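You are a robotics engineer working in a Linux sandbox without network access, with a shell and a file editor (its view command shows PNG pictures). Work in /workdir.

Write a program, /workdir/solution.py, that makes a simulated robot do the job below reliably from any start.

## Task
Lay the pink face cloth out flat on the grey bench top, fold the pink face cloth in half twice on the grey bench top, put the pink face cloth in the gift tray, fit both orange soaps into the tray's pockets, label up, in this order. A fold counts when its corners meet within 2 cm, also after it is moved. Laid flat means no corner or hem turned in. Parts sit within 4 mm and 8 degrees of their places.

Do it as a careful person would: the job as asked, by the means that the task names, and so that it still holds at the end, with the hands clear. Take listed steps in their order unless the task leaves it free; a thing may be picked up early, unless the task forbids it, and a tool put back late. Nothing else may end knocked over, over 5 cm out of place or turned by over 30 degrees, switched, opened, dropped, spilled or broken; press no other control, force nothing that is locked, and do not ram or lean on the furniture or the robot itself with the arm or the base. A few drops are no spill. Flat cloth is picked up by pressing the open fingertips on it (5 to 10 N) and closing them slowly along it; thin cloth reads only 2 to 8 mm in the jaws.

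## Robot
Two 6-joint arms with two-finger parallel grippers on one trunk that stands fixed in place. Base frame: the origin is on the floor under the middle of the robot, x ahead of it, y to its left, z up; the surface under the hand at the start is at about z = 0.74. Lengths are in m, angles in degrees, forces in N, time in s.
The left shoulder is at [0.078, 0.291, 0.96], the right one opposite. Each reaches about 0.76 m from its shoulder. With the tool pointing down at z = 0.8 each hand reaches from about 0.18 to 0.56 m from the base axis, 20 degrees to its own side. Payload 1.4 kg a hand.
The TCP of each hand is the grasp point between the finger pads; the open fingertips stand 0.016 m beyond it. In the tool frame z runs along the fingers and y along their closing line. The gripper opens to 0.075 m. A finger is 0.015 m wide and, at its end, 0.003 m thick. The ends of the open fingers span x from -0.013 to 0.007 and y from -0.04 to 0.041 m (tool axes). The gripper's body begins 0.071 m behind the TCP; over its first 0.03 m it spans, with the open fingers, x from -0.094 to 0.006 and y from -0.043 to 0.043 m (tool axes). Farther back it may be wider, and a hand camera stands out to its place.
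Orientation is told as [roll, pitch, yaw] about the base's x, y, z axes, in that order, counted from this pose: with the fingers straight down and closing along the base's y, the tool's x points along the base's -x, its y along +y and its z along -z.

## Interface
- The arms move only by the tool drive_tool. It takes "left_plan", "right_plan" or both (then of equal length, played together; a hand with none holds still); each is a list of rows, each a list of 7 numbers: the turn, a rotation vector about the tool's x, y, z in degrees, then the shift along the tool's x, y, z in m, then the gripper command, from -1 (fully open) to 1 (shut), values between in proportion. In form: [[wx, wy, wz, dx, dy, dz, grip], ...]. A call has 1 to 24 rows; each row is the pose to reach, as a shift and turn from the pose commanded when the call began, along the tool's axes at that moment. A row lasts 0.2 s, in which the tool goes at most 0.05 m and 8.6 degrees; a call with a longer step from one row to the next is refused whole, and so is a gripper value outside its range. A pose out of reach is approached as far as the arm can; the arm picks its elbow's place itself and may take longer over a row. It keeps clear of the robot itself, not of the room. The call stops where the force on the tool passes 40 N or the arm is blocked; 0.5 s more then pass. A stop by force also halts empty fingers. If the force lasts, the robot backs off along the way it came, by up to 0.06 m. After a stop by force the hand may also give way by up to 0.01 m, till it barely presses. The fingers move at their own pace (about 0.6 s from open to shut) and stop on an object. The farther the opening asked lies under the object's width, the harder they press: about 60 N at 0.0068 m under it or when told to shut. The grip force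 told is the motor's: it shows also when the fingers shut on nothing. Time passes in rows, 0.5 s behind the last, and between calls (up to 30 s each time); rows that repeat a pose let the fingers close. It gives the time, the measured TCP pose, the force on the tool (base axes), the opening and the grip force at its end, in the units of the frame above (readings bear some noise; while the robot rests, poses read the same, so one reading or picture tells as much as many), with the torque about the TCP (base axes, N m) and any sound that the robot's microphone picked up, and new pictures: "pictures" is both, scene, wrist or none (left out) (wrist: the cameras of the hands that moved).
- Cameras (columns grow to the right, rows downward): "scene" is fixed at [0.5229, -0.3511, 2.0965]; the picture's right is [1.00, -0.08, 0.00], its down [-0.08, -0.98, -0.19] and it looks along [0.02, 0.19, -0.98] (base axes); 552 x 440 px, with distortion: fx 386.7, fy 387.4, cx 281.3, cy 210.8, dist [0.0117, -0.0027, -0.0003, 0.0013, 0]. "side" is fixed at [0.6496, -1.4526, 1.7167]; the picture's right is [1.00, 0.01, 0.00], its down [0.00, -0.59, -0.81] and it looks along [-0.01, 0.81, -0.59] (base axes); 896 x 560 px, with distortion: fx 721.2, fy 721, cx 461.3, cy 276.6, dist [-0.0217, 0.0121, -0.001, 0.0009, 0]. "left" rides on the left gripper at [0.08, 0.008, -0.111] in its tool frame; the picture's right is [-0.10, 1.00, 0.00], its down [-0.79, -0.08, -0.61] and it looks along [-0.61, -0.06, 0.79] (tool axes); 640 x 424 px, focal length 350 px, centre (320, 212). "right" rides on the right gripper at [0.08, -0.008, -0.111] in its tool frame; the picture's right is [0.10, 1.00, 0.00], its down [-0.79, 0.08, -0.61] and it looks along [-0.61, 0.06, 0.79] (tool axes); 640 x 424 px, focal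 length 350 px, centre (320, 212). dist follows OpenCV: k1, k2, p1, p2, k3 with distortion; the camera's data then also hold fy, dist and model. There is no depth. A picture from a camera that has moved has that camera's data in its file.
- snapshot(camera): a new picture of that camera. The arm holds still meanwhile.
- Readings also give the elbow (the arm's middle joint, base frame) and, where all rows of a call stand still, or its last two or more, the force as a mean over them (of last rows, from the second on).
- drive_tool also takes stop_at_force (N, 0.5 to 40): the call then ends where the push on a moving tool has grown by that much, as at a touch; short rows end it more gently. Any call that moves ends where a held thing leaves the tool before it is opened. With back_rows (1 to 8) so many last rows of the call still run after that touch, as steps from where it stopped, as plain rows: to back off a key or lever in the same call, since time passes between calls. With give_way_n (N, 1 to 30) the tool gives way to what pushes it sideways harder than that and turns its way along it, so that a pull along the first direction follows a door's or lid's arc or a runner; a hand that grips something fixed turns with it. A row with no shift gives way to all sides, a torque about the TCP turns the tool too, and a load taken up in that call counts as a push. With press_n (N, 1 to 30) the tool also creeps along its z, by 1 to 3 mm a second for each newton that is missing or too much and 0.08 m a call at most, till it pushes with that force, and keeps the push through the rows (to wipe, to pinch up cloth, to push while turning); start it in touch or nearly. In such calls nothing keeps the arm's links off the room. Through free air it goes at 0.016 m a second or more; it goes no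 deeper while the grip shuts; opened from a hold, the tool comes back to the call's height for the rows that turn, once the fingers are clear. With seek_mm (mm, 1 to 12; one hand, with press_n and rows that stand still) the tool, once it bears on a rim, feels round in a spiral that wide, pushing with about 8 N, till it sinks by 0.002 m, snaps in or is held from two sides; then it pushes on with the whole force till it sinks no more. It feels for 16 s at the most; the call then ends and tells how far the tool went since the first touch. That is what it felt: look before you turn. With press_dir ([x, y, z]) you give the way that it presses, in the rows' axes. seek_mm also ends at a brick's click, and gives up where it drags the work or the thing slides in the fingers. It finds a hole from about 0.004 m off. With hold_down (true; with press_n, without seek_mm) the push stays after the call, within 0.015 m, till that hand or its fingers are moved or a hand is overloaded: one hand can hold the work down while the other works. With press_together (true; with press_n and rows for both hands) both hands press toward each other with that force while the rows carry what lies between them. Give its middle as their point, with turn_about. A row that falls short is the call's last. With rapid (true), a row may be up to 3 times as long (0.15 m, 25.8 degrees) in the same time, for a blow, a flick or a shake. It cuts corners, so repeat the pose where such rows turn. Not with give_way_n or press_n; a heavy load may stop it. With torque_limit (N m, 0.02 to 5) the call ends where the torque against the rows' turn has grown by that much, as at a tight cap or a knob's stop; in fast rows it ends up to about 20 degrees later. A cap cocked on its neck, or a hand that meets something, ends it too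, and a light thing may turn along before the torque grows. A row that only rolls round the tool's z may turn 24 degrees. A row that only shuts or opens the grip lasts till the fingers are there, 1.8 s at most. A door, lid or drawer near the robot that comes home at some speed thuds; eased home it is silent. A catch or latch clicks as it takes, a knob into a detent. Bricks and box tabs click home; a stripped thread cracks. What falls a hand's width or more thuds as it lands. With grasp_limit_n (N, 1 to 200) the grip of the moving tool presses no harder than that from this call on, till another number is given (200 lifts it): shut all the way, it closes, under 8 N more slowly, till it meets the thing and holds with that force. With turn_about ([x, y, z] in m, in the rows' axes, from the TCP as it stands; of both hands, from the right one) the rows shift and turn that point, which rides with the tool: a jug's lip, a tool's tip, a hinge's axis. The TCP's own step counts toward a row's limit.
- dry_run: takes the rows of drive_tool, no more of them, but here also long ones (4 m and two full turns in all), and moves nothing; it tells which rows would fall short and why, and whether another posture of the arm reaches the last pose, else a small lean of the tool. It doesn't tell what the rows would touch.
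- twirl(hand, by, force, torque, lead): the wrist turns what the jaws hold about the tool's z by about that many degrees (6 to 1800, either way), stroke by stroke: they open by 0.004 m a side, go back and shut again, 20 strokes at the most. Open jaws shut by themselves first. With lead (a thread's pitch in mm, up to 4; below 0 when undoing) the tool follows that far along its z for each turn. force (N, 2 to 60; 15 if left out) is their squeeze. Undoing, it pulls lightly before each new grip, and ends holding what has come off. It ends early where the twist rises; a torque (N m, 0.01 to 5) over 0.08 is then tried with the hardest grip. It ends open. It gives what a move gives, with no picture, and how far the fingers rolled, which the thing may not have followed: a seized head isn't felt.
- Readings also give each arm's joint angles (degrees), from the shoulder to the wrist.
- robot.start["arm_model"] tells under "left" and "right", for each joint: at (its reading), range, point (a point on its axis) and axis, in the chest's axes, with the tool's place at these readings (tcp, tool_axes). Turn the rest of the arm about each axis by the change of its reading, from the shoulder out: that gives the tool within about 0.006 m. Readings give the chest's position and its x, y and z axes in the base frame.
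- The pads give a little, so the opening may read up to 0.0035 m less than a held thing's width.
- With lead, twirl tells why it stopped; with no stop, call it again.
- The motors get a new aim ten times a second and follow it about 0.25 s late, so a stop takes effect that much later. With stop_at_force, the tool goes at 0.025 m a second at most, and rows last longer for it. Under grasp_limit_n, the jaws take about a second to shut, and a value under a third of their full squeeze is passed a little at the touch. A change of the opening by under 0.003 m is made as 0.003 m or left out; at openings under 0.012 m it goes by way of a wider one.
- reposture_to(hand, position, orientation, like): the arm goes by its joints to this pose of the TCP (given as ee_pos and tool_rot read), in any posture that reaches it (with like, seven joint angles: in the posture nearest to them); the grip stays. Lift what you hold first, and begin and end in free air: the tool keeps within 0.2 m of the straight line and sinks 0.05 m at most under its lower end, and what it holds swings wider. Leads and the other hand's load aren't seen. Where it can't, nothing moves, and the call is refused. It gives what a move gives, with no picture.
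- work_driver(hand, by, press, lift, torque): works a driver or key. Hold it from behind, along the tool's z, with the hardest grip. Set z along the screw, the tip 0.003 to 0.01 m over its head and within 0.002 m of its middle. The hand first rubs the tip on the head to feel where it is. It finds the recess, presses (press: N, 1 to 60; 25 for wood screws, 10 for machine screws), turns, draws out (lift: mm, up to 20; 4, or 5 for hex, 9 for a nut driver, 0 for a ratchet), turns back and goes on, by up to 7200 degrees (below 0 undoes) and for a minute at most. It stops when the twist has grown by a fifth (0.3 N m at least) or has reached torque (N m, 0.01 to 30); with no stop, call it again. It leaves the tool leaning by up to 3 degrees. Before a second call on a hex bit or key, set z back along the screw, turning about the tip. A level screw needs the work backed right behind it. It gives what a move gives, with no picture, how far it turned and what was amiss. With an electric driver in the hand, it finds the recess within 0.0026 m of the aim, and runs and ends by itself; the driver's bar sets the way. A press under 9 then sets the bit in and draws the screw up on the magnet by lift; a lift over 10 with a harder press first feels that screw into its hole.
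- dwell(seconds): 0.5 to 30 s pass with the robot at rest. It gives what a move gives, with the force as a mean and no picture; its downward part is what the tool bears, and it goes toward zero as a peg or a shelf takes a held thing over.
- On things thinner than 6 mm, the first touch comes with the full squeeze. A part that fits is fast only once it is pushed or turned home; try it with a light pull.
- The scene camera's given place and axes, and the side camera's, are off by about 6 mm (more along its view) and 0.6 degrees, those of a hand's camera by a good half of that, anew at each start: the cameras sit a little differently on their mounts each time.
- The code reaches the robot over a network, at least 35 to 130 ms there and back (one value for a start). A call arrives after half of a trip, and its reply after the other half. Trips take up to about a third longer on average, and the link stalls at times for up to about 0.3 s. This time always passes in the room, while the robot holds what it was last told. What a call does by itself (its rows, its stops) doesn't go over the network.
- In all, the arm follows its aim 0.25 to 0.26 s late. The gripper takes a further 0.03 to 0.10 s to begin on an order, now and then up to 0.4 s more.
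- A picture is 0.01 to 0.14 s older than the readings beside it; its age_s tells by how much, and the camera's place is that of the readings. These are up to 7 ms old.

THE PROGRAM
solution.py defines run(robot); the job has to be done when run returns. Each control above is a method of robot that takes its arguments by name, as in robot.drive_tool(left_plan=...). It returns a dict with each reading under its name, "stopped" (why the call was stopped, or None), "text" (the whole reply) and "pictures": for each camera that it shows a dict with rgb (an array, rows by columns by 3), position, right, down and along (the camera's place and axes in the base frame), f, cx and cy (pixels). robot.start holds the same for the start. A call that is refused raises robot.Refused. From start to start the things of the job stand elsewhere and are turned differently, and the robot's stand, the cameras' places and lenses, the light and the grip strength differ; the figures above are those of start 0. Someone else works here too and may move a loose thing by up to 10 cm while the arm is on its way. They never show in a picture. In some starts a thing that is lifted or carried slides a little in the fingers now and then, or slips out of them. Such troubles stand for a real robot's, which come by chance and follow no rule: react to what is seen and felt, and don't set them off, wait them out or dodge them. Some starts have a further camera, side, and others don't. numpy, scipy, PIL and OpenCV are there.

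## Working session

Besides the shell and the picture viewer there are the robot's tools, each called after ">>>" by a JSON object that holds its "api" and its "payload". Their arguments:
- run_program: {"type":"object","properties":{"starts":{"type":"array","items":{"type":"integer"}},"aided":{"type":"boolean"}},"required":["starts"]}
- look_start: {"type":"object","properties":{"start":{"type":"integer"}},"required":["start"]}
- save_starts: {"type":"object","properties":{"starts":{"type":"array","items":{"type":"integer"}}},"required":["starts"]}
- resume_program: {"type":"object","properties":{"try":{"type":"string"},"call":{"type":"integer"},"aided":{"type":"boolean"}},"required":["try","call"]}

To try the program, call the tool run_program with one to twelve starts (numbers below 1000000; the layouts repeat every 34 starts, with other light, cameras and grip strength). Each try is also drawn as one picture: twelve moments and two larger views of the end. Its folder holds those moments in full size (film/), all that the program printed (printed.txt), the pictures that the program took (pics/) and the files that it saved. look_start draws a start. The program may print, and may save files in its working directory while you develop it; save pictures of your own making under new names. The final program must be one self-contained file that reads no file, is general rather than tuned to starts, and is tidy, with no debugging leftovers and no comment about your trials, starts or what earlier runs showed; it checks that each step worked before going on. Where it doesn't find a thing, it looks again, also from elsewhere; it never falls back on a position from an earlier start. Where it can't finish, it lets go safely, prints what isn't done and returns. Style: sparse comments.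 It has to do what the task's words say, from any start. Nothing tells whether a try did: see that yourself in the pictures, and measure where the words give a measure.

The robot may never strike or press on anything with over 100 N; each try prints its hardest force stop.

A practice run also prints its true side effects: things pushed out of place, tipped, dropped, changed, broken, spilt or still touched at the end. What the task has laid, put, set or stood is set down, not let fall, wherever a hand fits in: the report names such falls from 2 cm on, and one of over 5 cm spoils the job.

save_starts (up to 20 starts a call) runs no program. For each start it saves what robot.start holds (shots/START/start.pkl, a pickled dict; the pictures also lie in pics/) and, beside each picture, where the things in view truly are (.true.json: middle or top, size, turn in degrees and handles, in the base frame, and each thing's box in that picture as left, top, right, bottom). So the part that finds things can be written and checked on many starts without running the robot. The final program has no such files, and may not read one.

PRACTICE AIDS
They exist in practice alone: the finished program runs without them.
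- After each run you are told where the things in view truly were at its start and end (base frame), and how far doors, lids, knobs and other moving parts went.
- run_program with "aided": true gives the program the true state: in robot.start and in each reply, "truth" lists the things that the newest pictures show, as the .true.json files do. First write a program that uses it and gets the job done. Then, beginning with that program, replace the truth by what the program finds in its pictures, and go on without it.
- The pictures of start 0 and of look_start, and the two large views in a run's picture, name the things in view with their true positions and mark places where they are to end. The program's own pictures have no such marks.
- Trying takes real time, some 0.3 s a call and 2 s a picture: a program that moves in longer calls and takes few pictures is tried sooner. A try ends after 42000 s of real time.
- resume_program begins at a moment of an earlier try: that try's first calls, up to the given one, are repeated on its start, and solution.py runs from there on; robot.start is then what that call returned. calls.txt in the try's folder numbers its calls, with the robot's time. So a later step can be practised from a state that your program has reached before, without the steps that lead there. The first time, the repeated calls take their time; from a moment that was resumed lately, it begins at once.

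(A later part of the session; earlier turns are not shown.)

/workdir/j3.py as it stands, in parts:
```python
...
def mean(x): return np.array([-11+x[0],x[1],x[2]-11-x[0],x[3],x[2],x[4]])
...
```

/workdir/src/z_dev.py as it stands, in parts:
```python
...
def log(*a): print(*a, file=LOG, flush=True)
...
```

>>> {"api": "run_program", "payload": {"starts": [1192,1194,1196,1198,1200,1201,1203,1204,1206,1210,1213,1217], "aided": true}}

```text
start 1192: the program ran to its end; ended at 570 s after 385 calls; force stops 0; side effects: none; picture: runs/088_start1192/film.png
truly, at the start (base frame, m): pink face cloth middle [0.692, 0.328, 0.758], its own corners [[0.685, 0.354, 0.743], [0.561, 0.329, 0.745], [0.607, 0.318, 0.764], [0.762, 0.249, 0.743]], 36% lying open; grey bench top top [0.595, -0.13, 0.74], turned -90.0 degrees; gift tray top [0.57, -0.204, 0.745], turned 169.0 degrees; wooden gift tray middle [0.54, -0.198, 0.756], turned 169.0 degrees; lemongrass guest soap middle [0.282, -0.236, 0.754], turned -97.0 degrees; lemongrass guest soap middle [0.273, -0.313, 0.754], turned -97.0 degrees; white soap tray middle [0.277, -0.274, 0.744], turned -97.0 degrees
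truly, at the end (base frame, m): pink face cloth middle [0.592, -0.207, 0.759], its own corners [[0.631, -0.276, 0.768], [0.63, -0.29, 0.764], [0.642, -0.287, 0.751], [0.635, -0.278, 0.748]], 27% lying open; grey bench top top [0.595, -0.13, 0.74], turned -90.0 degrees; gift tray top [0.57, -0.204, 0.745], turned 169.0 degrees; wooden gift tray middle [0.54, -0.198, 0.756], turned 169.0 degrees; lemongrass guest soap middle [0.451, -0.134, 0.771], turned -101.0 degrees; lemongrass guest soap middle [0.433, -0.225, 0.771], turned -101.0 degrees; white soap tray middle [0.277, -0.274, 0.744], turned -97.0 degrees

start 1194: the program ran to its end; ended at 588 s after 380 calls; force stops 0; side effects: none; picture: runs/088_start1194/film.png
truly, at the start (base frame, m): pink face cloth middle [0.625, 0.208, 0.755], its own corners [[0.624, 0.241, 0.742], [0.502, 0.246, 0.746], [0.527, 0.112, 0.743], [0.686, 0.118, 0.743]], 48% lying open; grey bench top top [0.545, -0.18, 0.74], turned -90.0 degrees; gift tray top [0.438, -0.208, 0.745], turned -79.0 degrees; wooden gift tray middle [0.444, -0.238, 0.756], turned -79.0 degrees; lemongrass guest soap middle [0.237, -0.267, 0.754], turned -87.0 degrees; lemongrass guest soap middle [0.24, -0.345, 0.754], turned -87.0 degrees; white soap tray middle [0.239, -0.306, 0.744], turned -87.0 degrees
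truly, at the end (base frame, m): pink face cloth middle [0.45, -0.206, 0.759], its own corners [[0.525, -0.243, 0.767], [0.525, -0.259, 0.757], [0.536, -0.253, 0.748], [0.52, -0.249, 0.748]], 26% lying open; grey bench top top [0.545, -0.18, 0.74], turned -90.0 degrees; gift tray top [0.438, -0.208, 0.745], turned -79.0 degrees; wooden gift tray middle [0.444, -0.238, 0.756], turned -79.0 degrees; lemongrass guest soap middle [0.509, -0.328, 0.771], turned 12.0 degrees; lemongrass guest soap middle [0.419, -0.345, 0.771], turned -169.0 degrees; white soap tray middle [0.239, -0.306, 0.744], turned -87.0 degrees

start 1196: the program ran to its end; ended at 573 s after 397 calls; force stops 0; side effects: none; picture: runs/088_start1196/film.png
truly, at the start (base frame, m): pink face cloth middle [0.563, 0.284, 0.758], its own corners [[0.553, 0.309, 0.742], [0.437, 0.252, 0.745], [0.486, 0.219, 0.762], [0.647, 0.232, 0.743]], 38% lying open; grey bench top top [0.545, -0.18, 0.74], turned -90.0 degrees; gift tray top [0.489, -0.25, 0.745], turned -167.0 degrees; wooden gift tray middle [0.459, -0.257, 0.756], turned -167.0 degrees; lemongrass guest soap middle [0.235, -0.226, 0.754], turned -102.0 degrees; lemongrass guest soap middle [0.219, -0.302, 0.754], turned -102.0 degrees; white soap tray middle [0.227, -0.264, 0.744], turned -102.0 degrees
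truly, at the end (base frame, m): pink face cloth middle [0.502, -0.249, 0.76], its own corners [[0.579, -0.281, 0.768], [0.579, -0.299, 0.757], [0.587, -0.296, 0.749], [0.572, -0.292, 0.748]], 26% lying open; grey bench top top [0.545, -0.18, 0.74], turned -90.0 degrees; gift tray top [0.489, -0.25, 0.745], turned -167.0 degrees; wooden gift tray middle [0.459, -0.257, 0.756], turned -167.0 degrees; lemongrass guest soap middle [0.371, -0.326, 0.771], turned 103.0 degrees; lemongrass guest soap middle [0.35, -0.236, 0.771], turned -77.0 degrees; white soap tray middle [0.227, -0.264, 0.744], turned -102.0 degrees

start 1198: the program ran to its end; ended at 530 s after 357 calls; force stops 0; side effects: none; picture: runs/088_start1198/film.png
truly, at the start (base frame, m): pink face cloth middle [0.598, 0.228, 0.756], its own corners [[0.598, 0.267, 0.743], [0.469, 0.212, 0.75], [0.531, 0.127, 0.745], [0.693, 0.175, 0.744]], 43% lying open; grey bench top top [0.545, -0.18, 0.74], turned -90.0 degrees; gift tray top [0.481, -0.342, 0.745], turned 159.0 degrees; wooden gift tray middle [0.452, -0.33, 0.756], turned 159.0 degrees; lemongrass guest soap middle [0.235, -0.284, 0.754], turned -98.0 degrees; lemongrass guest soap middle [0.224, -0.362, 0.754], turned -98.0 degrees; white soap tray middle [0.23, -0.323, 0.744], turned -98.0 degrees
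truly, at the end (base frame, m): pink face cloth middle [0.491, -0.354, 0.759], its own corners [[0.532, -0.425, 0.767], [0.521, -0.44, 0.758], [0.52, -0.442, 0.748], [0.522, -0.43, 0.748]], 26% lying open; grey bench top top [0.545, -0.18, 0.74], turned -90.0 degrees; gift tray top [0.48, -0.343, 0.745], turned 159.0 degrees; wooden gift tray middle [0.452, -0.332, 0.756], turned 159.0 degrees; lemongrass guest soap middle [0.342, -0.338, 0.771], turned -111.0 degrees; lemongrass guest soap middle [0.375, -0.254, 0.771], turned -111.0 degrees; white soap tray middle [0.23, -0.323, 0.744], turned -98.0 degrees

start 1200: the program ran to its end; ended at 470 s after 326 calls; force stops 0; side effects: none; picture: runs/088_start1200/film.png
truly, at the start (base frame, m): pink face cloth middle [0.613, 0.448, 0.758], its own corners [[0.604, 0.472, 0.743], [0.485, 0.457, 0.745], [0.521, 0.416, 0.761], [0.678, 0.367, 0.743]], 39% lying open; grey bench top top [0.595, -0.03, 0.74], turned -90.0 degrees; gift tray top [0.557, -0.184, 0.745], turned -140.0 degrees; wooden gift tray middle [0.534, -0.204, 0.756], turned -140.0 degrees; lemongrass guest soap middle [0.284, -0.129, 0.754], turned -98.0 degrees; lemongrass guest soap middle [0.274, -0.206, 0.754], turned -98.0 degrees; white soap tray middle [0.279, -0.167, 0.744], turned -98.0 degrees
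truly, at the end (base frame, m): pink face cloth middle [0.568, -0.2, 0.759], its own corners [[0.575, -0.283, 0.768], [0.561, -0.291, 0.76], [0.573, -0.293, 0.761], [0.573, -0.275, 0.748]], 27% lying open; grey bench top top [0.595, -0.03, 0.74], turned -90.0 degrees; gift tray top [0.556, -0.185, 0.745], turned -141.0 degrees; wooden gift tray middle [0.532, -0.205, 0.756], turned -141.0 degrees; lemongrass guest soap middle [0.485, -0.304, 0.771], turned -51.0 degrees; lemongrass guest soap middle [0.426, -0.233, 0.771], turned -51.0 degrees; white soap tray middle [0.279, -0.167, 0.744], turned -98.0 degrees

start 1201: the program ran to its end; ended at 384 s after 266 calls; force stops 0; side effects: none; picture: runs/088_start1201/film.png
truly, at the start (base frame, m): pink face cloth middle [0.587, 0.236, 0.757], its own corners [[0.582, 0.262, 0.743], [0.458, 0.246, 0.749], [0.508, 0.158, 0.747], [0.655, 0.157, 0.743]], 40% lying open; grey bench top top [0.595, -0.18, 0.74], turned -90.0 degrees; gift tray top [0.488, -0.293, 0.745], turned -78.0 degrees; wooden gift tray middle [0.495, -0.323, 0.756], turned -78.0 degrees; lemongrass guest soap middle [0.3, -0.281, 0.754], turned -99.0 degrees; lemongrass guest soap middle [0.289, -0.358, 0.754], turned -99.0 degrees; white soap tray middle [0.295, -0.319, 0.744], turned -99.0 degrees
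truly, at the end (base frame, m): 
Not done: fitting the soaps (the left hand cannot reach [0.27, 0.07]).

start 1203: the program ran to its end; ended at 618 s after 396 calls; force stops 1, the hardest at 40 N; side effects: none; picture: runs/088_start1203/film.png
truly, at the start (base frame, m): pink face cloth middle [0.622, 0.338, 0.757], its own corners [[0.614, 0.366, 0.743], [0.495, 0.32, 0.747], [0.549, 0.249, 0.746], [0.71, 0.28, 0.743]], 41% lying open; grey bench top top [0.645, -0.13, 0.74], turned -90.0 degrees; gift tray top [0.522, -0.146, 0.745], turned -79.0 degrees; wooden gift tray middle [0.527, -0.176, 0.756], turned -79.0 degrees; lemongrass guest soap middle [0.336, -0.181, 0.754], turned -106.0 degrees; lemongrass guest soap middle [0.314, -0.256, 0.754], turned -106.0 degrees; white soap tray middle [0.325, -0.219, 0.744], turned -106.0 degrees
truly, at the end (base frame, m): pink face cloth middle [0.534, -0.144, 0.76], its own corners [[0.607, -0.186, 0.769], [0.6, -0.204, 0.756], [0.614, -0.191, 0.752], [0.603, -0.195, 0.748]], 26% lying open; grey bench top top [0.645, -0.13, 0.74], turned -90.0 degrees; gift tray top [0.522, -0.146, 0.745], turned -79.0 degrees; wooden gift tray middle [0.528, -0.177, 0.756], turned -79.0 degrees; lemongrass guest soap middle [0.592, -0.267, 0.771], turned -169.0 degrees; lemongrass guest soap middle [0.502, -0.284, 0.771], turned -169.0 degrees; white soap tray middle [0.325, -0.219, 0.744], turned -106.0 degrees

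start 1204: the program ran to its end; ended at 522 s after 364 calls; force stops 0; side effects: none; picture: runs/088_start1204/film.png
truly, at the start (base frame, m): pink face cloth middle [0.639, 0.215, 0.755], its own corners [[0.641, 0.245, 0.742], [0.519, 0.257, 0.746], [0.534, 0.127, 0.743], [0.698, 0.119, 0.743]], 48% lying open; grey bench top top [0.645, -0.23, 0.74], turned -90.0 degrees; gift tray top [0.6, -0.412, 0.745], turned 135.0 degrees; wooden gift tray middle [0.578, -0.39, 0.756], turned 135.0 degrees; lemongrass guest soap middle [0.33, -0.295, 0.754], turned -91.0 degrees; lemongrass guest soap middle [0.328, -0.373, 0.754], turned -91.0 degrees; white soap tray middle [0.329, -0.334, 0.744], turned -91.0 degrees
truly, at the end (base frame, m): pink face cloth middle [0.61, -0.417, 0.761], its own corners [[0.606, -0.505, 0.767], [0.595, -0.507, 0.755], [0.594, -0.502, 0.749], [0.599, -0.496, 0.748]], 26% lying open; grey bench top top [0.645, -0.23, 0.74], turned -90.0 degrees; gift tray top [0.6, -0.412, 0.745], turned 135.0 degrees; wooden gift tray middle [0.578, -0.39, 0.756], turned 135.0 degrees; lemongrass guest soap middle [0.475, -0.352, 0.771], turned 46.0 degrees; lemongrass guest soap middle [0.54, -0.287, 0.771], turned -134.0 degrees; white soap tray middle [0.329, -0.334, 0.744], turned -91.0 degrees

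start 1206: the program ran to its end; ended at 597 s after 398 calls; force stops 0; side effects: none; picture: runs/088_start1206/film.png
truly, at the start (base frame, m): pink face cloth middle [0.574, 0.228, 0.759], its own corners [[0.565, 0.249, 0.743], [0.452, 0.186, 0.745], [0.502, 0.161, 0.762], [0.665, 0.179, 0.744]], 36% lying open; grey bench top top [0.595, -0.23, 0.74], turned -90.0 degrees; gift tray top [0.531, -0.44, 0.745], turned -158.0 degrees; wooden gift tray middle [0.502, -0.452, 0.756], turned -158.0 degrees; lemongrass guest soap middle [0.29, -0.331, 0.754], turned -90.0 degrees; lemongrass guest soap middle [0.29, -0.409, 0.754], turned -90.0 degrees; white soap tray middle [0.29, -0.37, 0.744], turned -90.0 degrees
truly, at the end (base frame, m): pink face cloth middle [0.534, -0.447, 0.761], its own corners [[0.503, -0.527, 0.767], [0.484, -0.516, 0.759], [0.484, -0.519, 0.748], [0.493, -0.515, 0.748]], 26% lying open; grey bench top top [0.595, -0.23, 0.74], turned -90.0 degrees; gift tray top [0.53, -0.441, 0.745], turned -158.0 degrees; wooden gift tray middle [0.502, -0.452, 0.756], turned -158.0 degrees; lemongrass guest soap middle [0.392, -0.447, 0.771], turned -69.0 degrees; lemongrass guest soap middle [0.426, -0.532, 0.771], turned -68.0 degrees; white soap tray middle [0.29, -0.37, 0.744], turned -90.0 degrees

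start 1210: the program ran to its end; ended at 502 s after 359 calls; force stops 0; side effects: none; picture: runs/088_start1210/film.png
truly, at the start (base frame, m): pink face cloth middle [0.581, 0.247, 0.755], its own corners [[0.58, 0.279, 0.742], [0.459, 0.284, 0.748], [0.482, 0.154, 0.743], [0.641, 0.157, 0.743]], 47% lying open; grey bench top top [0.595, -0.18, 0.74], turned -90.0 degrees; gift tray top [0.473, -0.265, 0.745], turned -90.0 degrees; wooden gift tray middle [0.473, -0.296, 0.756], turned -90.0 degrees; lemongrass guest soap middle [0.282, -0.262, 0.754], turned -102.0 degrees; lemongrass guest soap middle [0.266, -0.338, 0.754], turned -102.0 degrees; white soap tray middle [0.274, -0.3, 0.744], turned -102.0 degrees
truly, at the end (base frame, m): pink face cloth middle [0.484, -0.269, 0.76], its own corners [[0.549, -0.318, 0.768], [0.547, -0.334, 0.759], [0.543, -0.338, 0.748], [0.542, -0.328, 0.748]], 26% lying open; grey bench top top [0.595, -0.18, 0.74], turned -90.0 degrees; gift tray top [0.473, -0.265, 0.745], turned -90.0 degrees; wooden gift tray middle [0.473, -0.296, 0.756], turned -90.0 degrees; lemongrass guest soap middle [0.427, -0.397, 0.771], turned -180.0 degrees; lemongrass guest soap middle [0.52, -0.396, 0.771], turned -180.0 degrees; white soap tray middle [0.274, -0.3, 0.744], turned -102.0 degrees

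start 1213: the program ran to its end; ended at 573 s after 382 calls; force stops 0; side effects: none; picture: runs/088_start1213/film.png
truly, at the start (base frame, m): pink face cloth middle [0.656, 0.208, 0.756], its own corners [[0.648, 0.233, 0.743], [0.528, 0.194, 0.746], [0.586, 0.108, 0.744], [0.743, 0.146, 0.743]], 42% lying open; grey bench top top [0.595, -0.23, 0.74], turned -90.0 degrees; gift tray top [0.546, -0.365, 0.745], turned -137.0 degrees; wooden gift tray middle [0.523, -0.386, 0.756], turned -137.0 degrees; lemongrass guest soap middle [0.285, -0.326, 0.754], turned -90.0 degrees; lemongrass guest soap middle [0.285, -0.404, 0.754], turned -90.0 degrees; white soap tray middle [0.285, -0.365, 0.744], turned -90.0 degrees
truly, at the end (base frame, m): pink face cloth middle [0.559, -0.372, 0.76], its own corners [[0.576, -0.456, 0.764], [0.56, -0.464, 0.761], [0.556, -0.464, 0.75], [0.556, -0.452, 0.748]], 26% lying open; grey bench top top [0.595, -0.23, 0.74], turned -90.0 degrees; gift tray top [0.546, -0.366, 0.745], turned -137.0 degrees; wooden gift tray middle [0.523, -0.387, 0.756], turned -137.0 degrees; lemongrass guest soap middle [0.481, -0.489, 0.771], turned 133.0 degrees; lemongrass guest soap middle [0.419, -0.422, 0.771], turned -47.0 degrees; white soap tray middle [0.285, -0.365, 0.744], turned -90.0 degrees

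start 1217: the program ran to its end; ended at 346 s after 258 calls; force stops 0; side effects: none; picture: runs/088_start1217/film.png
truly, at the start (base frame, m): pink face cloth middle [0.587, 0.232, 0.757], its own corners [[0.579, 0.258, 0.743], [0.461, 0.209, 0.75], [0.521, 0.136, 0.751], [0.679, 0.175, 0.743]], 41% lying open; grey bench top top [0.545, -0.18, 0.74], turned -90.0 degrees; gift tray top [0.47, -0.244, 0.745], turned -113.0 degrees; wooden gift tray middle [0.458, -0.272, 0.756], turned -113.0 degrees; lemongrass guest soap middle [0.231, -0.26, 0.754], turned -83.0 degrees; lemongrass guest soap middle [0.241, -0.337, 0.754], turned -83.0 degrees; white soap tray middle [0.236, -0.299, 0.744], turned -83.0 degrees
truly, at the end (base frame, m): pink face cloth middle [0.486, -0.255, 0.761], its own corners [[0.52, -0.328, 0.767], [0.514, -0.339, 0.757], [0.509, -0.337, 0.749], [0.515, -0.329, 0.748]], 26% lying open; grey bench top top [0.545, -0.18, 0.74], turned -90.0 degrees; gift tray top [0.47, -0.244, 0.745], turned -113.0 degrees; wooden gift tray middle [0.458, -0.272, 0.756], turned -113.0 degrees; lemongrass guest soap middle [0.337, 0.046, 0.75], turned 47.0 degrees; lemongrass guest soap middle [0.241, -0.337, 0.754], turned -83.0 degrees; white soap tray middle [0.236, -0.299, 0.744], turned -83.0 degrees
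Not done: fitting the soaps (the left hand cannot reach [0.34, 0.05]).
```

```bash
cd /workdir; python3 q.py 088; for s in 1192 1194 1196 1198 1200 1201 1203 1204 1206 1210 1213 1217; do echo "$s $(grep -h VARIANT runs/088_start$s/log.txt) $(grep -h ^END runs/088_start$s/log.txt | cut -c1-120)"; done; for s in 1201 1217; do echo == $s; sed -n '/^SURVEY/,$p' runs/088_start$s/log.txt | grep -v "^  bring" | cut -c1-200 | tail -28; done
```

```text
088_1192 f1   9  -8   8  -9 |f2  -6 -10 -17   4  -4  15 m25 |d  -1   1   4  -2   5 -11 M16 |held  -3 -10 -14  11 -12   9 w11.2 ez4 ar0.262 -:level right  -:stopped in r -:thin corner W:no label {'l W:no label {'l
088_1194 f1  11  -7   8 -12 |f2  -6 -13  -2  -3   8   0 m18 |d  -1  -2  -9   0  -3  -6 M16 |held  -7 -13 -14  -3 -19   0 w11.2 ez9 ar0.255 W:no label {'l W:no label {'l
088_1196 f1  11  -2  10 -14 |f2  -4 -12  -9  -1   7   0 m16 |d  -3  -2   1  -4   3  -8 M18 |held  -8 -11 -12   0 -14  -1 w11.2 ez10 ar0.270 -:level right  1:level right  W:again W:no label {'l W:no label {'l W:stopped in r
088_1198 f1   2 -11   5 -13 |f2 -10  -2  -5  -4   6   0 m16 |d  -2  -1  -4   1   2  -8 M20 |held  -5  -3 -14  -1 -18   1 w11.0 ez2 ar0.268 W:no label {'l W:no label {'l
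088_1200 f1   7 -11   5 -10 |f2  -5  -8 -13   3   5   6 m18 |d  -6  -5  -6  -8  -8 -13 M20 |held  -8  -9  -9  -1 -12   3 w10.6 ez9 ar0.269 W:again W:no label {'l W:stopped in r W:no label {'l
088_1201 f1   1 -15  11 -17 |f2 -14   1 -11  -2  -1   4 m14 |d  -4  -6  -7  -7  -1 -18 M20 |held  -1  -2  -8  -3 -11   2 w10.0 ez3 ar0.257 W:no label {'l W:no label {'l
088_1203 f1   7  -7   2 -11 |f2  -6  -7 -10   6   5   3 m15 |d   9  -3   2  -2   4  -7 M19 |held  -7  -8  -8   6 -21   3 w11.2 ez5 ar0.259 1:stopped in r W:no label {'l W:no label {'l W:no label {'l W:no label {'l
088_1204 f1   1 -13   4 -12 |f2 -12   1  -7  -8   2  -6 m15 |d   4  -2  -4   3  -4  -5 M12 |held  -7  -1 -16  -4 -21  -6 w9.6 ez4 ar0.260 W:again W:no label {'l W:no label {'l
088_1206 f1   3 -10   0 -12 |f2  -9  -1  -8   5   6  -4 m17 |d  -1   0  -1  -3  -1 -11 M22 |held  -6  -2 -13   6 -15 -10 w9.4 ez6 ar0.269 W:again W:no label {'l W:no label {'l W:stopped in r W:stopped in r
088_1210 f1   2 -13   8 -14 |f2 -12   0  -9  -5   1   1 m13 |d   2   0   3   1   8  -9 M21 |held  -6   0 -15  -1 -15   0 w10.9 ez6 ar0.254 W:no label {'l W:no label {'l
088_1213 f1   7  -5   6 -10 |f2  -6  -6  -5  -7   9  -8 m15 |d  -3  -2  -1  -4   2  -9 M22 |held  -9  -6 -22  -1 -13  -6 w12.0 ez8 ar0.263 -:level right  W:no label {'l W:no label {'l
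088_1217 f1  -2 -15   9 -18 |f2 -13   3 -11   0  -2   5 m13 |d   3   0   1  -3   5  -9 M14 |held   1  -1  -9  -1  -5  -1 w11.2 ez6 ar0.258 W:no label {'l W:stopped in r W:stopped in r
f1   [4.9, -9.8, 6.3, -12.7] [4.1, 3.9, 3.1, 2.6]
f2   [-8.6, -4.5, -8.9, -1.0, 3.5, 1.3] [3.4, 5.3, 3.8, 4.5, 4.0, 5.8]
d    [-0.2, -1.8, -1.8, -2.3, 1.0, -9.5] [3.9, 2.0, 4.0, 3.1, 4.3, 3.3]
fin  [-8.8, -6.3, -10.7, -3.3, 4.5, -8.2] [4.6, 5.8, 4.0, 4.2, 4.8, 5.4]
bed  [-75.7, 73.2, -87.0, 57.6] [6.6, 4.8, 6.3, 5.4]
fin CD [-15.2   4.8] [2.3 4.5] CB [-1.8  3. ] [4.5 7.1] ok 9 of 12
1192 VARIANT 1 2 END 570.1 true [0.4 0.4 0. ] 0 0 true [0.7 0.1 0. ] 0 0 tray [0.54, -0.198] 169.0
1194 VARIANT 1 3 END 587.7 true [ 0.4 -0.7  0. ] 1 0 true [ 1.2 -0.3  0. ] 0 0 tray [0.444, -0.238] -79.0
1196 VARIANT 0 2 END 572.7 true [ 1.2 -1.3  0. ] 0 0 true [ 1.2 -1.5  0. ] -0 0 tray [0.459, -0.257] -167.0
1198 VARIANT 1 3 END 530.4 true [-1.2 -0.5  0. ] 0 0 true [1.  0.2 0. ] 0 0 tray [0.452, -0.332] 159.0
1200 VARIANT 1 3 END 469.6 true [1.2 1.2 0. ] 0 0 true [1.3 0.  0. ] 0 0 tray [0.532, -0.205] -141.0
1201 VARIANT 0 2 END 383.9  tray [0.495, -0.323] -78.0
1203 VARIANT 1 2 END 617.9 true [-0.5 -0.6  0. ] 0 0 true [ 0.3 -0.1  0. ] 0 0 tray [0.528, -0.177] -79.0
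1204 VARIANT 0 1 END 521.8 true [-0.2  0.3  0. ] 1 0 true [0.2 0.3 0. ] 1 0 tray [0.578, -0.39] 135.0
1206 VARIANT 1 2 END 597.4 true [ 0.4 -0.1  0. ] -1 0 true [-0.5 -0.4  0. ] -0 0 tray [0.502, -0.452] -158.0
1210 VARIANT 1 2 END 501.9 true [ 0.2 -1.   0. ] 0 0 true [0.8 0.  0. ] 0 0 tray [0.473, -0.296] -90.0
1213 VARIANT 1 2 END 573.1 true [-0.2 -0.3  0. ] 0 0 true [0.9 0.1 0. ] 0 0 tray [0.523, -0.387] -137.0
1217 VARIANT 1 2 END 345.6  tray [0.458, -0.272] -113.0
== 1201
  at soap [-0.3 -3.7 16.8] [136.5  0.6 -90.5] want [ 3.7 -0. 20.4] [140.  0. -90.] {'soap': [1.0, 1.0, 1.0, 1.0, 1.0, 1.0, 1.0]}
  grip    t=291 l p=[0.343 0.064 0.762] e=[-3.   4.6 -0.9] rot=[  0. -42.  52.] F=[ 2. -5. -2.] w=0.0516 ff=15.5
  held [ 0.1 -0.9 16.4] [135.9  1. -90.2] {'soap': [1.0, 1.0, 1.0, 1.0, 1.0, 1.0, 1.0]}
  down    t=298 l p=[0.355 0.077 0.773] e=[-2.8  0.6  1.8] rot=[ 0. 37. 52.] F=[ 1. -1.  4.] w=0.0516 ff=16.3
  soap [0.355 0.07  0.748] {'soaps': [0.15, 0.0], 'soap': [0.91, 0.91, 0.91, 0.91, 0.91, 0.91, 0.91]} [354.1 68.9 757.6] [ 89.3 -0.8 -37.5]
  soap [0.356 0.071 0.748] {'soaps': [0.16, 0.0], 'soap': [0.91, 0.91, 0.91, 0.91, 0.91, 0.91, 0.91]} [355.4 70.4 759. ] [ 89.1 -0.8 -37.1]
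TIP True {'label': 0.0} [([0.354, 0.075, 0.76], 90), ([0.289, -0.358, 0.754], 0)]
  at soap [ 4.1 1.2 17.5] [-131.   0.3 -89.5] want [ 3.7 -0. 20.4] [-130.  0. -90.] {'soap': [0.9, 0.9, 0.9, 0.9, 0.9, 0.9, 0.9]}
  grip    t=315 l p=[0.349 0.063 0.776] e=[-0.   0.5  1.7] rot=[ -1. -39.  54.] F=[-3.  7.  2.] w=0.0516 ff=16.1
  held [ 4.1 -0.5 18.3] [-131.4  -0.6 -90.3] {'soap': [0.87, 0.87, 0.87, 0.87, 0.87, 0.87, 0.87]}
  down    t=323 l p=[0.363 0.085 0.763] e=[-1.   2.   0.5] rot=[ 1. 39. 54.] F=[-5.  0.  4.] w=0.0516 ff=15.8
  soap [0.353 0.062 0.749] {'soaps': [0.18, 0.0], 'soap': [1.0, 1.0, 1.0, 1.0, 1.0, 1.0, 1.0]} [355.4 65.6 747.9] [ 2.3 -0.5 -36.9]
  soap [0.351 0.064 0.748] {'soaps': [0.19, 0.0], 'soap': [1.0, 1.0, 1.0, 1.0, 0.58, 1.0, 1.0]} [354.  66.5 748.1] [ 2.4 -0.5 -37. ]
SURVEY 336.3 [ 0.488 -0.312  0.775] -78 [array([ 0.28 , -0.348,  0.754]), array([0.344, 0.084, 0.754])] {'label': 0.0, 'rough': 1.13, 'tray': (1.13, 0.8441993897763368), 'soaps': [0.57, 0.12, 0.02]}
PLAN right (-90, 8) (1, 0)
  soap [0.358 0.076 0.754] {'soaps': [0.18, 0.0], 'soap': [1.0, 1.0, 1.0, 1.0, 1.0, 1.0, 1.0]} [360.7 80.5 750.7] [ -4.3  1.2 144.9]
  soap [0.357 0.076 0.751] {'soaps': [0.18, 0.0], 'soap': [1.0, 1.0, 1.0, 1.0, 0.56, 1.0, 1.0]} [358.8 79.3 751. ] [ -3.6  1.9 144.4]
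NOTE no label {'label': 0.0}
  at soap [ 0.9 4.1 17.2] [-171.8  -0.2  89.8] want [ 0.2 -0. 17.2] [-172.  0.  90.] {'soap': [1.0, 0.2, 1.0, 1.0, 1.0, 1.0, 1.0]}
  grip    t=354 r p=[0.357 0.077 0.767] e=[ 0.3 -0.3 -1. ] rot=[ -2. -12.  55.] F=[1. 0. 3.] w=0.0516 ff=15.8
  held [ 0.2 0.5 17. ] [-172.   0.4  90.1] {'soap': [1.0, 1.0, 1.0, 1.0, 1.0, 1.0, 1.0]}
SETOUT right 54 12
  down    t=359 r p=[0.356 0.076 0.767] e=[-2.2 -1.   1.9] rot=[  0. -11.  54.] F=[-1.  1.  5.] w=0.0516 ff=16.2
  soap [0.356 0.062 0.75 ] {'soaps': [0.18, 0.0], 'soap': [0.99, 0.99, 0.99, 0.99, 0.99, 0.99, 0.99]} [357.1 64.8 748.3] [ 2.3 -0.4 -37.6]
  soap [0.273 0.081 0.748] {'soaps': [0.11, 0.0], 'soap': [1.0, 0.35, 1.0, 0.44, 1.0, 1.0, 1.0]} [266.7 73.4 748.4] [ -0.5 -0.6 -36.9]
  soap [0.265 0.069 0.748] {'soaps': [0.18, 0.02], 'soap': [1.0, 1.0, 1.0, 1.0, 1.0, 1.0, 1.0]} [266.4 72.7 749.3] [ 1.9 -0.7 -36.8]
TIP False {'label': 0.0} [([0.279, 0.08, 0.75], 180), ([0.289, -0.358, 0.754], 0)]
END 383.9  tray [0.495, -0.323] -78.0
== 1217
PLAN right (-90, -12) (0, 0)
  soap [ 0.23  -0.26   0.754] {'soaps': [0.94, 0.84, 0.03], 'soap': [1.0, 1.0, 0.9, 1.0, 1.0, 1.0, 1.0]} [ 230.7 -260.2 749.2] [-3. -0.1 98.6]
  soap [ 0.231 -0.262  0.749] {'soaps': [0.96, 0.91, 0.01], 'soap': [0.99, 0.99, 0.99, 0.99, 0.99, 0.99, 0.99]} [ 230.4 -262.1 750.2] [-3.5 1.2 98. ]
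NOTE no label {'label': 0.14}
  at soap [ 1.9 1.1 18.7] [168.8 -0.5 89.8] want [-0.4 -0. 17.8] [168.  0. 90.] {'soap': [0.99, 0.99, 0.99, 0.99, 0.2, 0.99, 0.99]}
  grip    t=271 r p=[ 0.233 -0.261  0.768] e=[-0.1  0.3 -0. ] rot=[-1.  8.  8.] F=[ 1. -1.  3.] w=0.0515 ff=16.5
  held [ 1.2 -0.8 18.1] [167.2 -0.2 90.4] {'soap': [0.99, 0.99, 0.99, 0.99, 0.99, 0.99, 0.99]}
SETOUT right 54 -9
  down    t=278 r p=[0.357 0.082 0.772] e=[-2.5  1.   2.8] rot=[-0. -4. 54.] F=[-10. -10.   1.] w=0.0515 ff=16.3
  soap [0.352 0.066 0.75 ] {'soaps': [0.7, 0.0], 'soap': [0.99, 0.99, 0.99, 0.99, 0.99, 0.99, 0.99]} [354.3 69.6 747.3] [ 3.3  1.1 -37.6]
  soap [0.352 0.066 0.747] {'soaps': [0.94, 0.01], 'soap': [0.99, 0.99, 0.99, 0.99, 0.99, 0.99, 0.99]} [353.5 67.2 747.9] [ 2.9  0.3 -38.2]
TIP False {'label': 0.14} [([0.355, 0.07, 0.75], 0), ([0.241, -0.337, 0.754], 0)]
  at soap [-4. -2.9 15.4] [137.2 -0.1 -90.4] want [ 3.7 -0. 20.4] [140.  0. -90.] {'soap': [1.0, 1.0, 1.0, 1.0, 1.0, 1.0, 0.98]}
  grip    t=304 l p=[0.346 0.059 0.762] e=[-0.9  0.2 -0.6] rot=[  0. -43.  52.] F=[ 0.  0. -2.] w=0.0515 ff=17.3
  | ['stopped in row 6 (left hand): the held thing left the tool; the commanded pose is now the measured one']
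  held None {'soap': [0.02, 0.02, 0.02, 0.01, 0.02, 0.01, 0.02]}
  down    t=313 l p=[0.362 0.079 0.776] e=[-0.9 -0.   3.3] rot=[-0. 35. 52.] F=[-0. -0.  4.] w=0.0 ff=40.8
  soap [0.35  0.063 0.748] {'soaps': [0.65, 0.0], 'soap': [0.99, 0.99, 0.99, 0.99, 0.99, 0.99, 0.99]} [350.8 65. 747.5] [ 3.4  0.8 -40.6]
  soap [0.349 0.061 0.747] {'soaps': [0.94, 0.01], 'soap': [0.99, 0.99, 0.99, 0.99, 0.56, 0.99, 0.99]} [350.7 64.1 747. ] [ 3.4  0.5 -40.8]
TIP False {'label': 0.14} [([0.352, 0.066, 0.75], 0), ([0.241, -0.337, 0.754], 0)]
  at soap [-2.7 0. 18.6] [136.9 -0.4 -90. ] want [ 3.7 -0. 20.4] [140.  0. -90.] {'soap': [1.0, 1.0, 1.0, 1.0, 1.0, 1.0, 1.0]}
  grip    t=328 l p=[0.344 0.056 0.762] e=[0.9 0.4 0.9] rot=[  1. -44.  49.] F=[-4.  6.  2.] w=0.0515 ff=17.2
  | ['stopped in row 6 (left hand): the held thing left the tool; the commanded pose is now the measured one']
  held None {'soap': [0.02, 0.01, 0.01, 0.01, 0.02, 0.24, 0.02]}
  down    t=336 l p=[0.357 0.078 0.77 ] e=[-3.2  2.5 -1.9] rot=[ 1. 34. 50.] F=[-3. -0.  3.] w=0.0 ff=8.6
  soap [0.335 0.044 0.747] {'soaps': [0.88, 0.0], 'soap': [1.0, 1.0, 1.0, 1.0, 1.0, 1.0, 1.0]} [336.8 45.6 742.9] [-1. -3.4 45.5]
  reposture t=346 l p=[0.206 0.528 0.927] e=[-4.  -1.5  1.5] rot=[ 1.  1. 55.] F=[-0. -1.  0.] w=0.0747 ff=0.1
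END 345.6  tray [0.458, -0.272] -113.0
```

```bash
cd /workdir; grep -B9 -A8 "stopped in" runs/088_start1203/log.txt | cut -c1-220 | head -60; echo; grep -B6 -A6 "stopped in" runs/088_start1192/log.txt | cut -c1-220; grep -h "stopped in" runs/088_*/log.txt | cut -c1-150
```

```text
  carry   t=85 r p=[0.67  0.039 1.031] e=[-1.9 -1.9 -7.2] rot=[-63. -27. 118.] F=[-12.  -6.  -3.] w=0.0047 ff=10.8
  carry   t=87 l p=[0.336 0.282 0.762] e=[-4.2 -2.3  0.4] rot=[ -1. -13. -95.] F=[ 6.  1. -0.] w=0.0023 ff=53.5
  carry   t=87 r p=[0.344 0.044 0.762] e=[ 0.5 -3.6  1.2] rot=[  1. -11.  95.] F=[ 6.  5. -0.] w=0.0047 ff=9.5
LOOK t=96/153 area=1.02 angles=[102, 100, 102, 101] open=1.0 top=0.75 oc=[[0.579, 0.309, 0.743], [0.318, 0.293, 0.747], [0.328, 0.033, 0.745], [0.589, 0.04, 0.743]]
FOLD1
  sight left [ 2. -5.] [ 5. -5.] 0.97
  sight right [-2.  4.] [ 8. -6.] 0.96
  sight left [0. 3.] [  7. -10.] 0.97
  sight right [0. 2.] [ 7. -2.] 0.96
  | ['stopped in row 4 (left hand): the force on the tool passed its limit at 40 N (the readings are from after the stop); the commanded pose is now the measured one']
  touch   t=110 l p=[0.319 0.274 0.76 ] e=[0. 0. 0.] rot=[ 11. -14. -90.] F=[1. 2. 5.] w=0.0481 ff=0.1
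  touch   t=110 r p=[0.327 0.04  0.762] e=[0. 0. 0.] rot=[-10. -17.  95.] F=[2. 0. 8.] w=0.0476 ff=0.2
  level left 0.2 -1.8
  level right 2.7 0.2
  touch   t=113 l p=[0.329 0.273 0.758] e=[0.3 0.5 2.7] rot=[ -2. -14. -88.] F=[ 0. -0. 10.] w=0.0478 ff=0.1
  touch   t=113 r p=[0.339 0.046 0.759] e=[1.4 0.2 1.9] rot=[  2. -18.  92.] F=[2. 2. 9.] w=0.0476 ff=0.1
  sight left [ 2. -3.] [ 7. -7.] 0.93
  gauge l in=-1.6 side=3.6 level=2.2

  sight left [-3.  1.] [-1. -7.] 0.98
  sight right [ 2. -5.] [-9. -3.] 0.98
  touch   t=51 l p=[0.293 0.278 0.758] e=[0.6 1.5 1.4] rot=[ 0.  0. 10.] F=[-0. -1.  8.] w=0.0436 ff=0.1
  touch   t=51 r p=[0.465 0.135 0.76 ] e=[-2.9 -2.9 -1.8] rot=[  0. -35.  67.] F=[-3. -2.  8.] w=0.0443 ff=0.0
  level left -0.1 -0.7
  level right -3.5 4.1
  | ['stopped in row 3 (right hand): the held thing left the tool; the commanded pose is now the measured one']
  pinch   t=55 l p=[0.293 0.274 0.757] e=[ 0.8 -1.7  0.6] rot=[-0.  0. 10.] F=[-1.  0. 10.] w=0.0072 ff=5.0
  pinch   t=55 r p=[0.466 0.136 0.759] e=[-2.4 -1.9  1.1] rot=[  0. -35.  67.] F=[-8. -8. 10.] w=0.0022 ff=39.1
  carry   t=56 l p=[0.297 0.275 0.796] e=[ 4.9 -0.9  0.5] rot=[-0. -1. 10.] F=[-1. -1. -4.] w=0.004 ff=49.9
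  carry   t=56 r p=[0.471 0.14  0.8  ] e=[2.9 2.1 2.5] rot=[ -0. -36.  67.] F=[-2. -1. -4.] w=0.0022 ff=38.6
NOTE thin corner
  reposture t=68 l p=[0.208 0.529 0.923] e=[-2.2 -0.9 -2.9] rot=[ 1.  0. 55.] F=[-2. -3. -2.] w=0.0749 ff=0.0
  | ['stopped in row 3 (right hand): the held thing left the tool; the commanded pose is now the measured one']
  | ['stopped in row 5 (right hand): the held thing left the tool; the commanded pose is now the measured one']
  | ['stopped in row 6 (left hand): the held thing left the tool; the commanded pose is now the measured one']
  | ['stopped in row 4 (left hand): the force on the tool passed its limit at 40 N (the readings are from after the stop); the commanded pose is now t
  | ['stopped in row 1 (right hand): the held thing left the tool; the commanded pose is now the measured one']
  | ['stopped in row 5 (right hand): the held thing left the tool; the commanded pose is now the measured one']
  | ['stopped in row 6 (left hand): the held thing left the tool; the commanded pose is now the measured one']
  | ['stopped in row 6 (left hand): the held thing left the tool; the commanded pose is now the measured one']
```

```bash
cd /workdir; python3 - <<'E'
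import glob,re,numpy as np
np.set_printoptions(precision=1,suppress=True,linewidth=150)
D={}
for f in sorted(glob.glob('runs/08[4-8]_start*/log.txt')):
    t=open(f).read(); c={}
    for l in t.split('\n'):
        m=re.match(r'ST (\w+) B\[(.*?)\] C\[(.*?)\] D\[(.*?)\] max=(\d+) z \[(.*?)\]',l)
        if m: c[m[1]]=np.array([float(x) for g in (2,3,4,6) for x in m[g].split(',')])
    if all(k in c for k in ('fold2','held','down','stow')) and abs(c['stow']).max()<35:
        for k in c: D.setdefault(k,[]).append(c[k]-np.r_[c['fold2'][:6],0,0,0,0])
for k,v in D.items(): v=np.array(v); print(k,len(v),v.mean(0),v.std(0))
E
sed -n 108,114p src/z_dev.py; ls runs/088_start1206/pics | tail -40 | tr '\n' ' '; grep -n "STOW" -A40 runs/088_start1206/log.txt | cut -c1-190 | head -44
```

```text
prepat2 56 [-0.2  0.   0.2  0.4  0.6  2.   3.   8.8 21.2 24.9] [0.7 0.7 0.7 1.  1.2 1.4 0.1 1.4 2.9 2.3]
patted2 56 [-0.1  0.1  0.   0.1  0.  -0.1  3.   8.7 20.5 23.6] [0.4 0.4 0.3 0.5 0.3 0.4 0.1 1.2 2.7 1.2]
fold2 56 [ 0.   0.   0.   0.   0.   0.   3.   8.7 20.5 23.6] [0.  0.  0.  0.  0.  0.  0.1 1.2 2.7 1.2]
held 56 [  3.3  -1.2  -5.3   0.3 -18.4  -2.2   6.   13.8  26.9  37.9] [6.1 2.4 8.  3.1 6.9 3.4 2.3 2.2 5.1 3.4]
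down 56 [  4.5  -2.   -2.1  -0.3 -13.7  -4.6  32.1  41.8  56.5  66.9] [6.1 2.3 7.6 3.8 6.8 3.6 5.7 5.1 7.5 5.4]
stow 56 [-1.2 -0.3 -1.5 -2.2  0.4 -9.1  8.   9.6 18.9 27.8] [5.2 3.2 4.8 3.5 5.2 3.1 0.  2.2 3.1 1.7]
def dev_phase(job, tag, layers):
    if VAR.get('phase') and layers == 1 and 'uv' in VAR:
        job.rig.stay(HANDS, pictures='wrist'); dev_track(tag, job, *VAR['uv']); dev_show(job.rig, HANDS, tag)

def dev_pat(job, tag, pins):
    job.rig.stay(list(pins), pictures='wrist'); w = pins['left'].inward
    dev_state(tag + str(3 - len(pins)), *(VAR['uv'] if len(pins) == 2 else (w, left_of(w))))
379_right.json 379_right.png 384_right.json 384_right.png 388_right.json 388_right.png 390_right.json 390_right.png 392_right.json 392_right.png 396_right.json 396_right.png 397_right.json 397_right.png 403_right.json 403_right.png 408_right.json 408_right.png 409_right.json 409_right.png 412_right.json 412_right.png 416_scene.json 416_scene.png 418_right.json 418_right.png 423_right.json 423_right.png 425_right.json 425_right.png 427_right.json 427_right.png 429_right.json 429_right.png 434_right.json 434_right.png 435_right.json 435_right.png 438_right.json 438_right.png 141:STOW
142-  plans [(22, 14, 180), (65, 14, 270)]
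143-  tray [  7.785 -16.511   0.228] {'rough': 0.94, 'tray': [0.63, 0.99, 0.99, 0.99, 0.99, 0.99, 0.99, 0.99, 0.99, 0.99]}
144-  sight right [14.  0.] [-6. 11.] 0.93
145-  sight right [-1.  0.] [ 8. 11.] 0.93
146-  touch   t=206 r p=[0.469 0.041 0.768] e=[-4.3 -3.3 -1. ] rot=[ 15. -12.   9.] F=[4. 3. 9.] w=0.0718 ff=0.1
147-  level right -2.4 1.3
148-  touch   t=210 r p=[0.47  0.04  0.766] e=[-2.8 -5.4  4.4] rot=[  5. -13.  11.] F=[-0. -1. 10.] w=0.0718 ff=0.1
149-  sight right [-15.  -1.] [ 7. 11.] 0.91
150-  gauge r in=-7.1 side=4.0 level=10.5
151-NOTE again
152-  touch   t=216 r p=[0.478 0.048 0.765] e=[ 3.  -3.5  3.6] rot=[  6. -14.  10.] F=[ 8.  5. 11.] w=0.0718 ff=0.1
153-  sight right None [ 9. 18.] 0.89
154-  gauge r in=-4.2 side=-2.5 level=10.0
155-  LEVEL r layers=4 bench=3.8 step=9.2 trim=0.2
156-  pinch   t=220 r p=[0.476 0.066 0.76 ] e=[ 3.9 -8.7  5.7] rot=[41. -9.  2.] F=[-7. -7. 14.] w=0.0094 ff=53.7
157-ST held B[-6, -2] C[-13, 6] D[-15, -10] max=18 z [9, 14, 24, 36] A [-37, -488] top 45 t=221
158-  carry   t=224 r p=[0.474 0.099 0.927] e=[ 8.1 -5.  -6.5] rot=[ 40. -11.   3.] F=[-3. -3. -4.] w=0.0094 ff=54.3
159-  carry   t=230 r p=[ 0.564 -0.452  0.939] e=[ 2.3 -1.6 -2.9] rot=[ 41. -12. -78.] F=[-10.   5.  -4.] w=0.0092 ff=53.6
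160-  tray now None {'rough': 1.13, 'follow': (0.67, 0.73)}
161-  carry   t=234 r p=[ 0.525 -0.492  0.803] e=[-1.7  3.2 -5.3] rot=[ 40. -11. -78.] F=[2. 1. 4.] w=0.0092 ff=53.5
162-  carry   t=235 r p=[ 0.526 -0.508  0.793] e=[ 6.3 -2.2  5.1] rot=[ 33. -13. -77.] F=[-6.  3.  3.] w=0.0092 ff=53.4
163-ST down B[-4, -3] C[-11, 5] D[-10, -14] max=19 z [36, 42, 53, 64] A [333, -652] top 68 t=236
164-  carry   t=239 r p=[ 0.495 -0.518  0.784] e=[ 0.4 -3.4  0.1] rot=[  8. -14. -73.] F=[-10.   4.   1.] w=0.0655 ff=0.0
165-  carry   t=241 r p=[ 0.498 -0.516  0.778] e=[ 5.4 -8.1  2.5] rot=[  9. -15. -73.] F=[ 9. -6. -2.] w=0.0655 ff=0.0
166-  carry   t=243 r p=[ 0.494 -0.512  0.832] e=[ 1.4 -4.5  1. ] rot=[  8. -14. -73.] F=[-1. -0. -3.] w=0.0658 ff=0.1
167-LOOK t=247/508 area=0.27 angles=[119, 108, 97, 105] open=0.26 top=0.786 oc=[[0.503, -0.527, 0.767], [0.484, -0.516, 0.759], [0.484, -0.519, 0.748], [0.493, -0.515, 0.748]]
168-ST stow B[-10, -1] C[-9, 2] D[5, -15] max=22 z [8, 8, 19, 27] A [294, -650] top 46 t=247
169-BED along -80.0 72.0 across -84.0 59.0 area 0.269 overhang -0.014 tray [ 0.501 -0.45 ]
170-SURVEY 247.1 [ 0.501 -0.45   0.771] -158 [array([ 0.29 , -0.406,  0.754]), array([ 0.29 , -0.33 ,  0.754]), array([ 0.338, -0.378,  0.754])] {'rough': 1.08, 'tray': (1.08, 0.871553044580
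171-PLAN right (-90, -4) (0, 180)
172-  soap [ 0.288 -0.416  0.754] {'soaps': [0.85, 0.76, 0.03], 'soap': [0.99, 0.99, 0.99, 0.99, 0.99, 0.99, 0.99]} [ 290.2 -417.  750.8] [-3.6 3. 88.9]
173-  bring   t=257 r p=[ 0.291 -0.415  0.793] e=[ 0.8  0.7 -0.5] rot=[-3.  0. -1.] F=[ 5. -2. -2.] w=0.0697 ff=0.1
174-  soap [ 0.288 -0.415  0.751] {'soaps': [0.9, 0.83, 0.03], 'soap': [0.99, 0.99, 0.99, 0.99, 0.99, 0.99, 0.99]} [ 288.8 -414.6 752.1] [-2.9 2.6 88.4]
175-NOTE no label {'label': 0.16}
176-  bring   t=260 r p=[ 0.29  -0.414  0.769] e=[1.1 0.1 0.5] rot=[-2.  0. -2.] F=[ 1. -0.  3.] w=0.0697 ff=0.1
177-  at soap [ 1.6 1.6 17.8] [177.  -0.3 89.9] want [-0.  0. 16.6] [176.  0. 90.] {'soap': [0.99, 0.72, 0.99, 0.99, 0.22, 0.99, 0.99]}
178-  grip    t=263 r p=[ 0.288 -0.413  0.767] e=[-0.6  1.1 -1.6] rot=[-2.  1. -2.] F=[-1.  0.  3.] w=0.0515 ff=16.5
179-  held [ 0.1 1.7 16.8] [173.  0.2 90.1] {'soap': [0.96, 0.96, 0.96, 0.96, 0.96, 0.96, 0.96]}
180-SETOUT right 54 -1
181-  down    t=272 r p=[0.359 0.076 0.771] e=[-1.4 -2.3  1.7] rot=[ 0. -3. 54.] F=[-10. -13.   1.] w=0.0515 ff=16.4
```

```bash
cd /workdir; python3 j5.py 088 087 085 086 084 082; cat q.py | head -24
```

```text
        BAal CDal midal BAx DCx midx
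f2  [ -8.6 -12.4   1.6  -4.5   2.3   2.4] [3.5 3.  3.  4.8 5.4 4.4]
d   [-0.2 -2.8 -0.2 -1.8 -7.2 -5. ] [4.  2.4 3.  2.6 2.3 2.3]
f1  [  4.9  -9.8   6.3 -12.7] [4.1 4.  5.1 3.3]
fin [ -8.8 -15.2   1.3  -6.3  -4.8  -2.6] [4.  3.5 4.  5.4 5.  4.4] 12 69
0 shift BAal midal BAx DCx midx [-2.7 -1.6  3.3  3.1  0.4] 76 67 [64, 92, 81]
0.4 shift BAal midal BAx DCx midx [-1.7 -1.4  2.7  1.   0.6] 67 63 [78, 94, 78]
1 shift BAal midal BAx DCx midx [-0.8 -1.2  2.3 -0.5  0.7] 59 57 [86, 94, 73]
import re,glob,sys,numpy as np
def nums(s): return [float(x) for x in re.findall(r'-?\d+\.?\d*',s)]
def rows(runs):
  out=[]
  for r in runs:
    for f in sorted(glob.glob(f'runs/{r}_start*/log.txt')):
        c=dict(name=f.split('/')[1].replace('_start','_'),notes=[]); ph=None
        for l in open(f):
            l=l.rstrip().replace('np.float64','')
            if l in('FOLD1','FOLD2','STOW'): ph=l
            if l.startswith(('NOTE','SHAKE','SLIDE')) or 'stopped in' in l: c['notes'].append((ph or '-')[-1]+':'+l.replace('NOTE ','').strip(" |['")[:12])
            if l.startswith('ST '):
                t=l.split()[1]; n=nums(l.split(t)[1].replace('B-A','').replace('C-D',''))
                if t=='fold1': c['f1']=np.array(n[:4])
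                elif 'max=' in l and (t=='fold2' or t not in c or t=='stow'): c[t]=np.array(n[:6]); c[t+'m']=n[6]; c[t+'z']=n[7:11]
            if l.startswith('BED'): c['bed']=nums(l)
            if ph=='STOW' and l.startswith('  pinch'): c['w']=float(re.search(r'w=([\d.]+)',l)[1])*1000; c['ez']=nums(l.split('e=')[1])[2]
            if ph=='STOW' and l.startswith('  gauge'): c['g']=nums(l)
            if ph=='STOW' and l.startswith('  LEVEL'): c['lev']=nums(l)[1:]
        out.append(c)
  return out
f=lambda v:' '.join(f'{int(round(x)):3d}' for x in v)
if __name__=='__main__':
  R=rows(sys.argv[1:])
```

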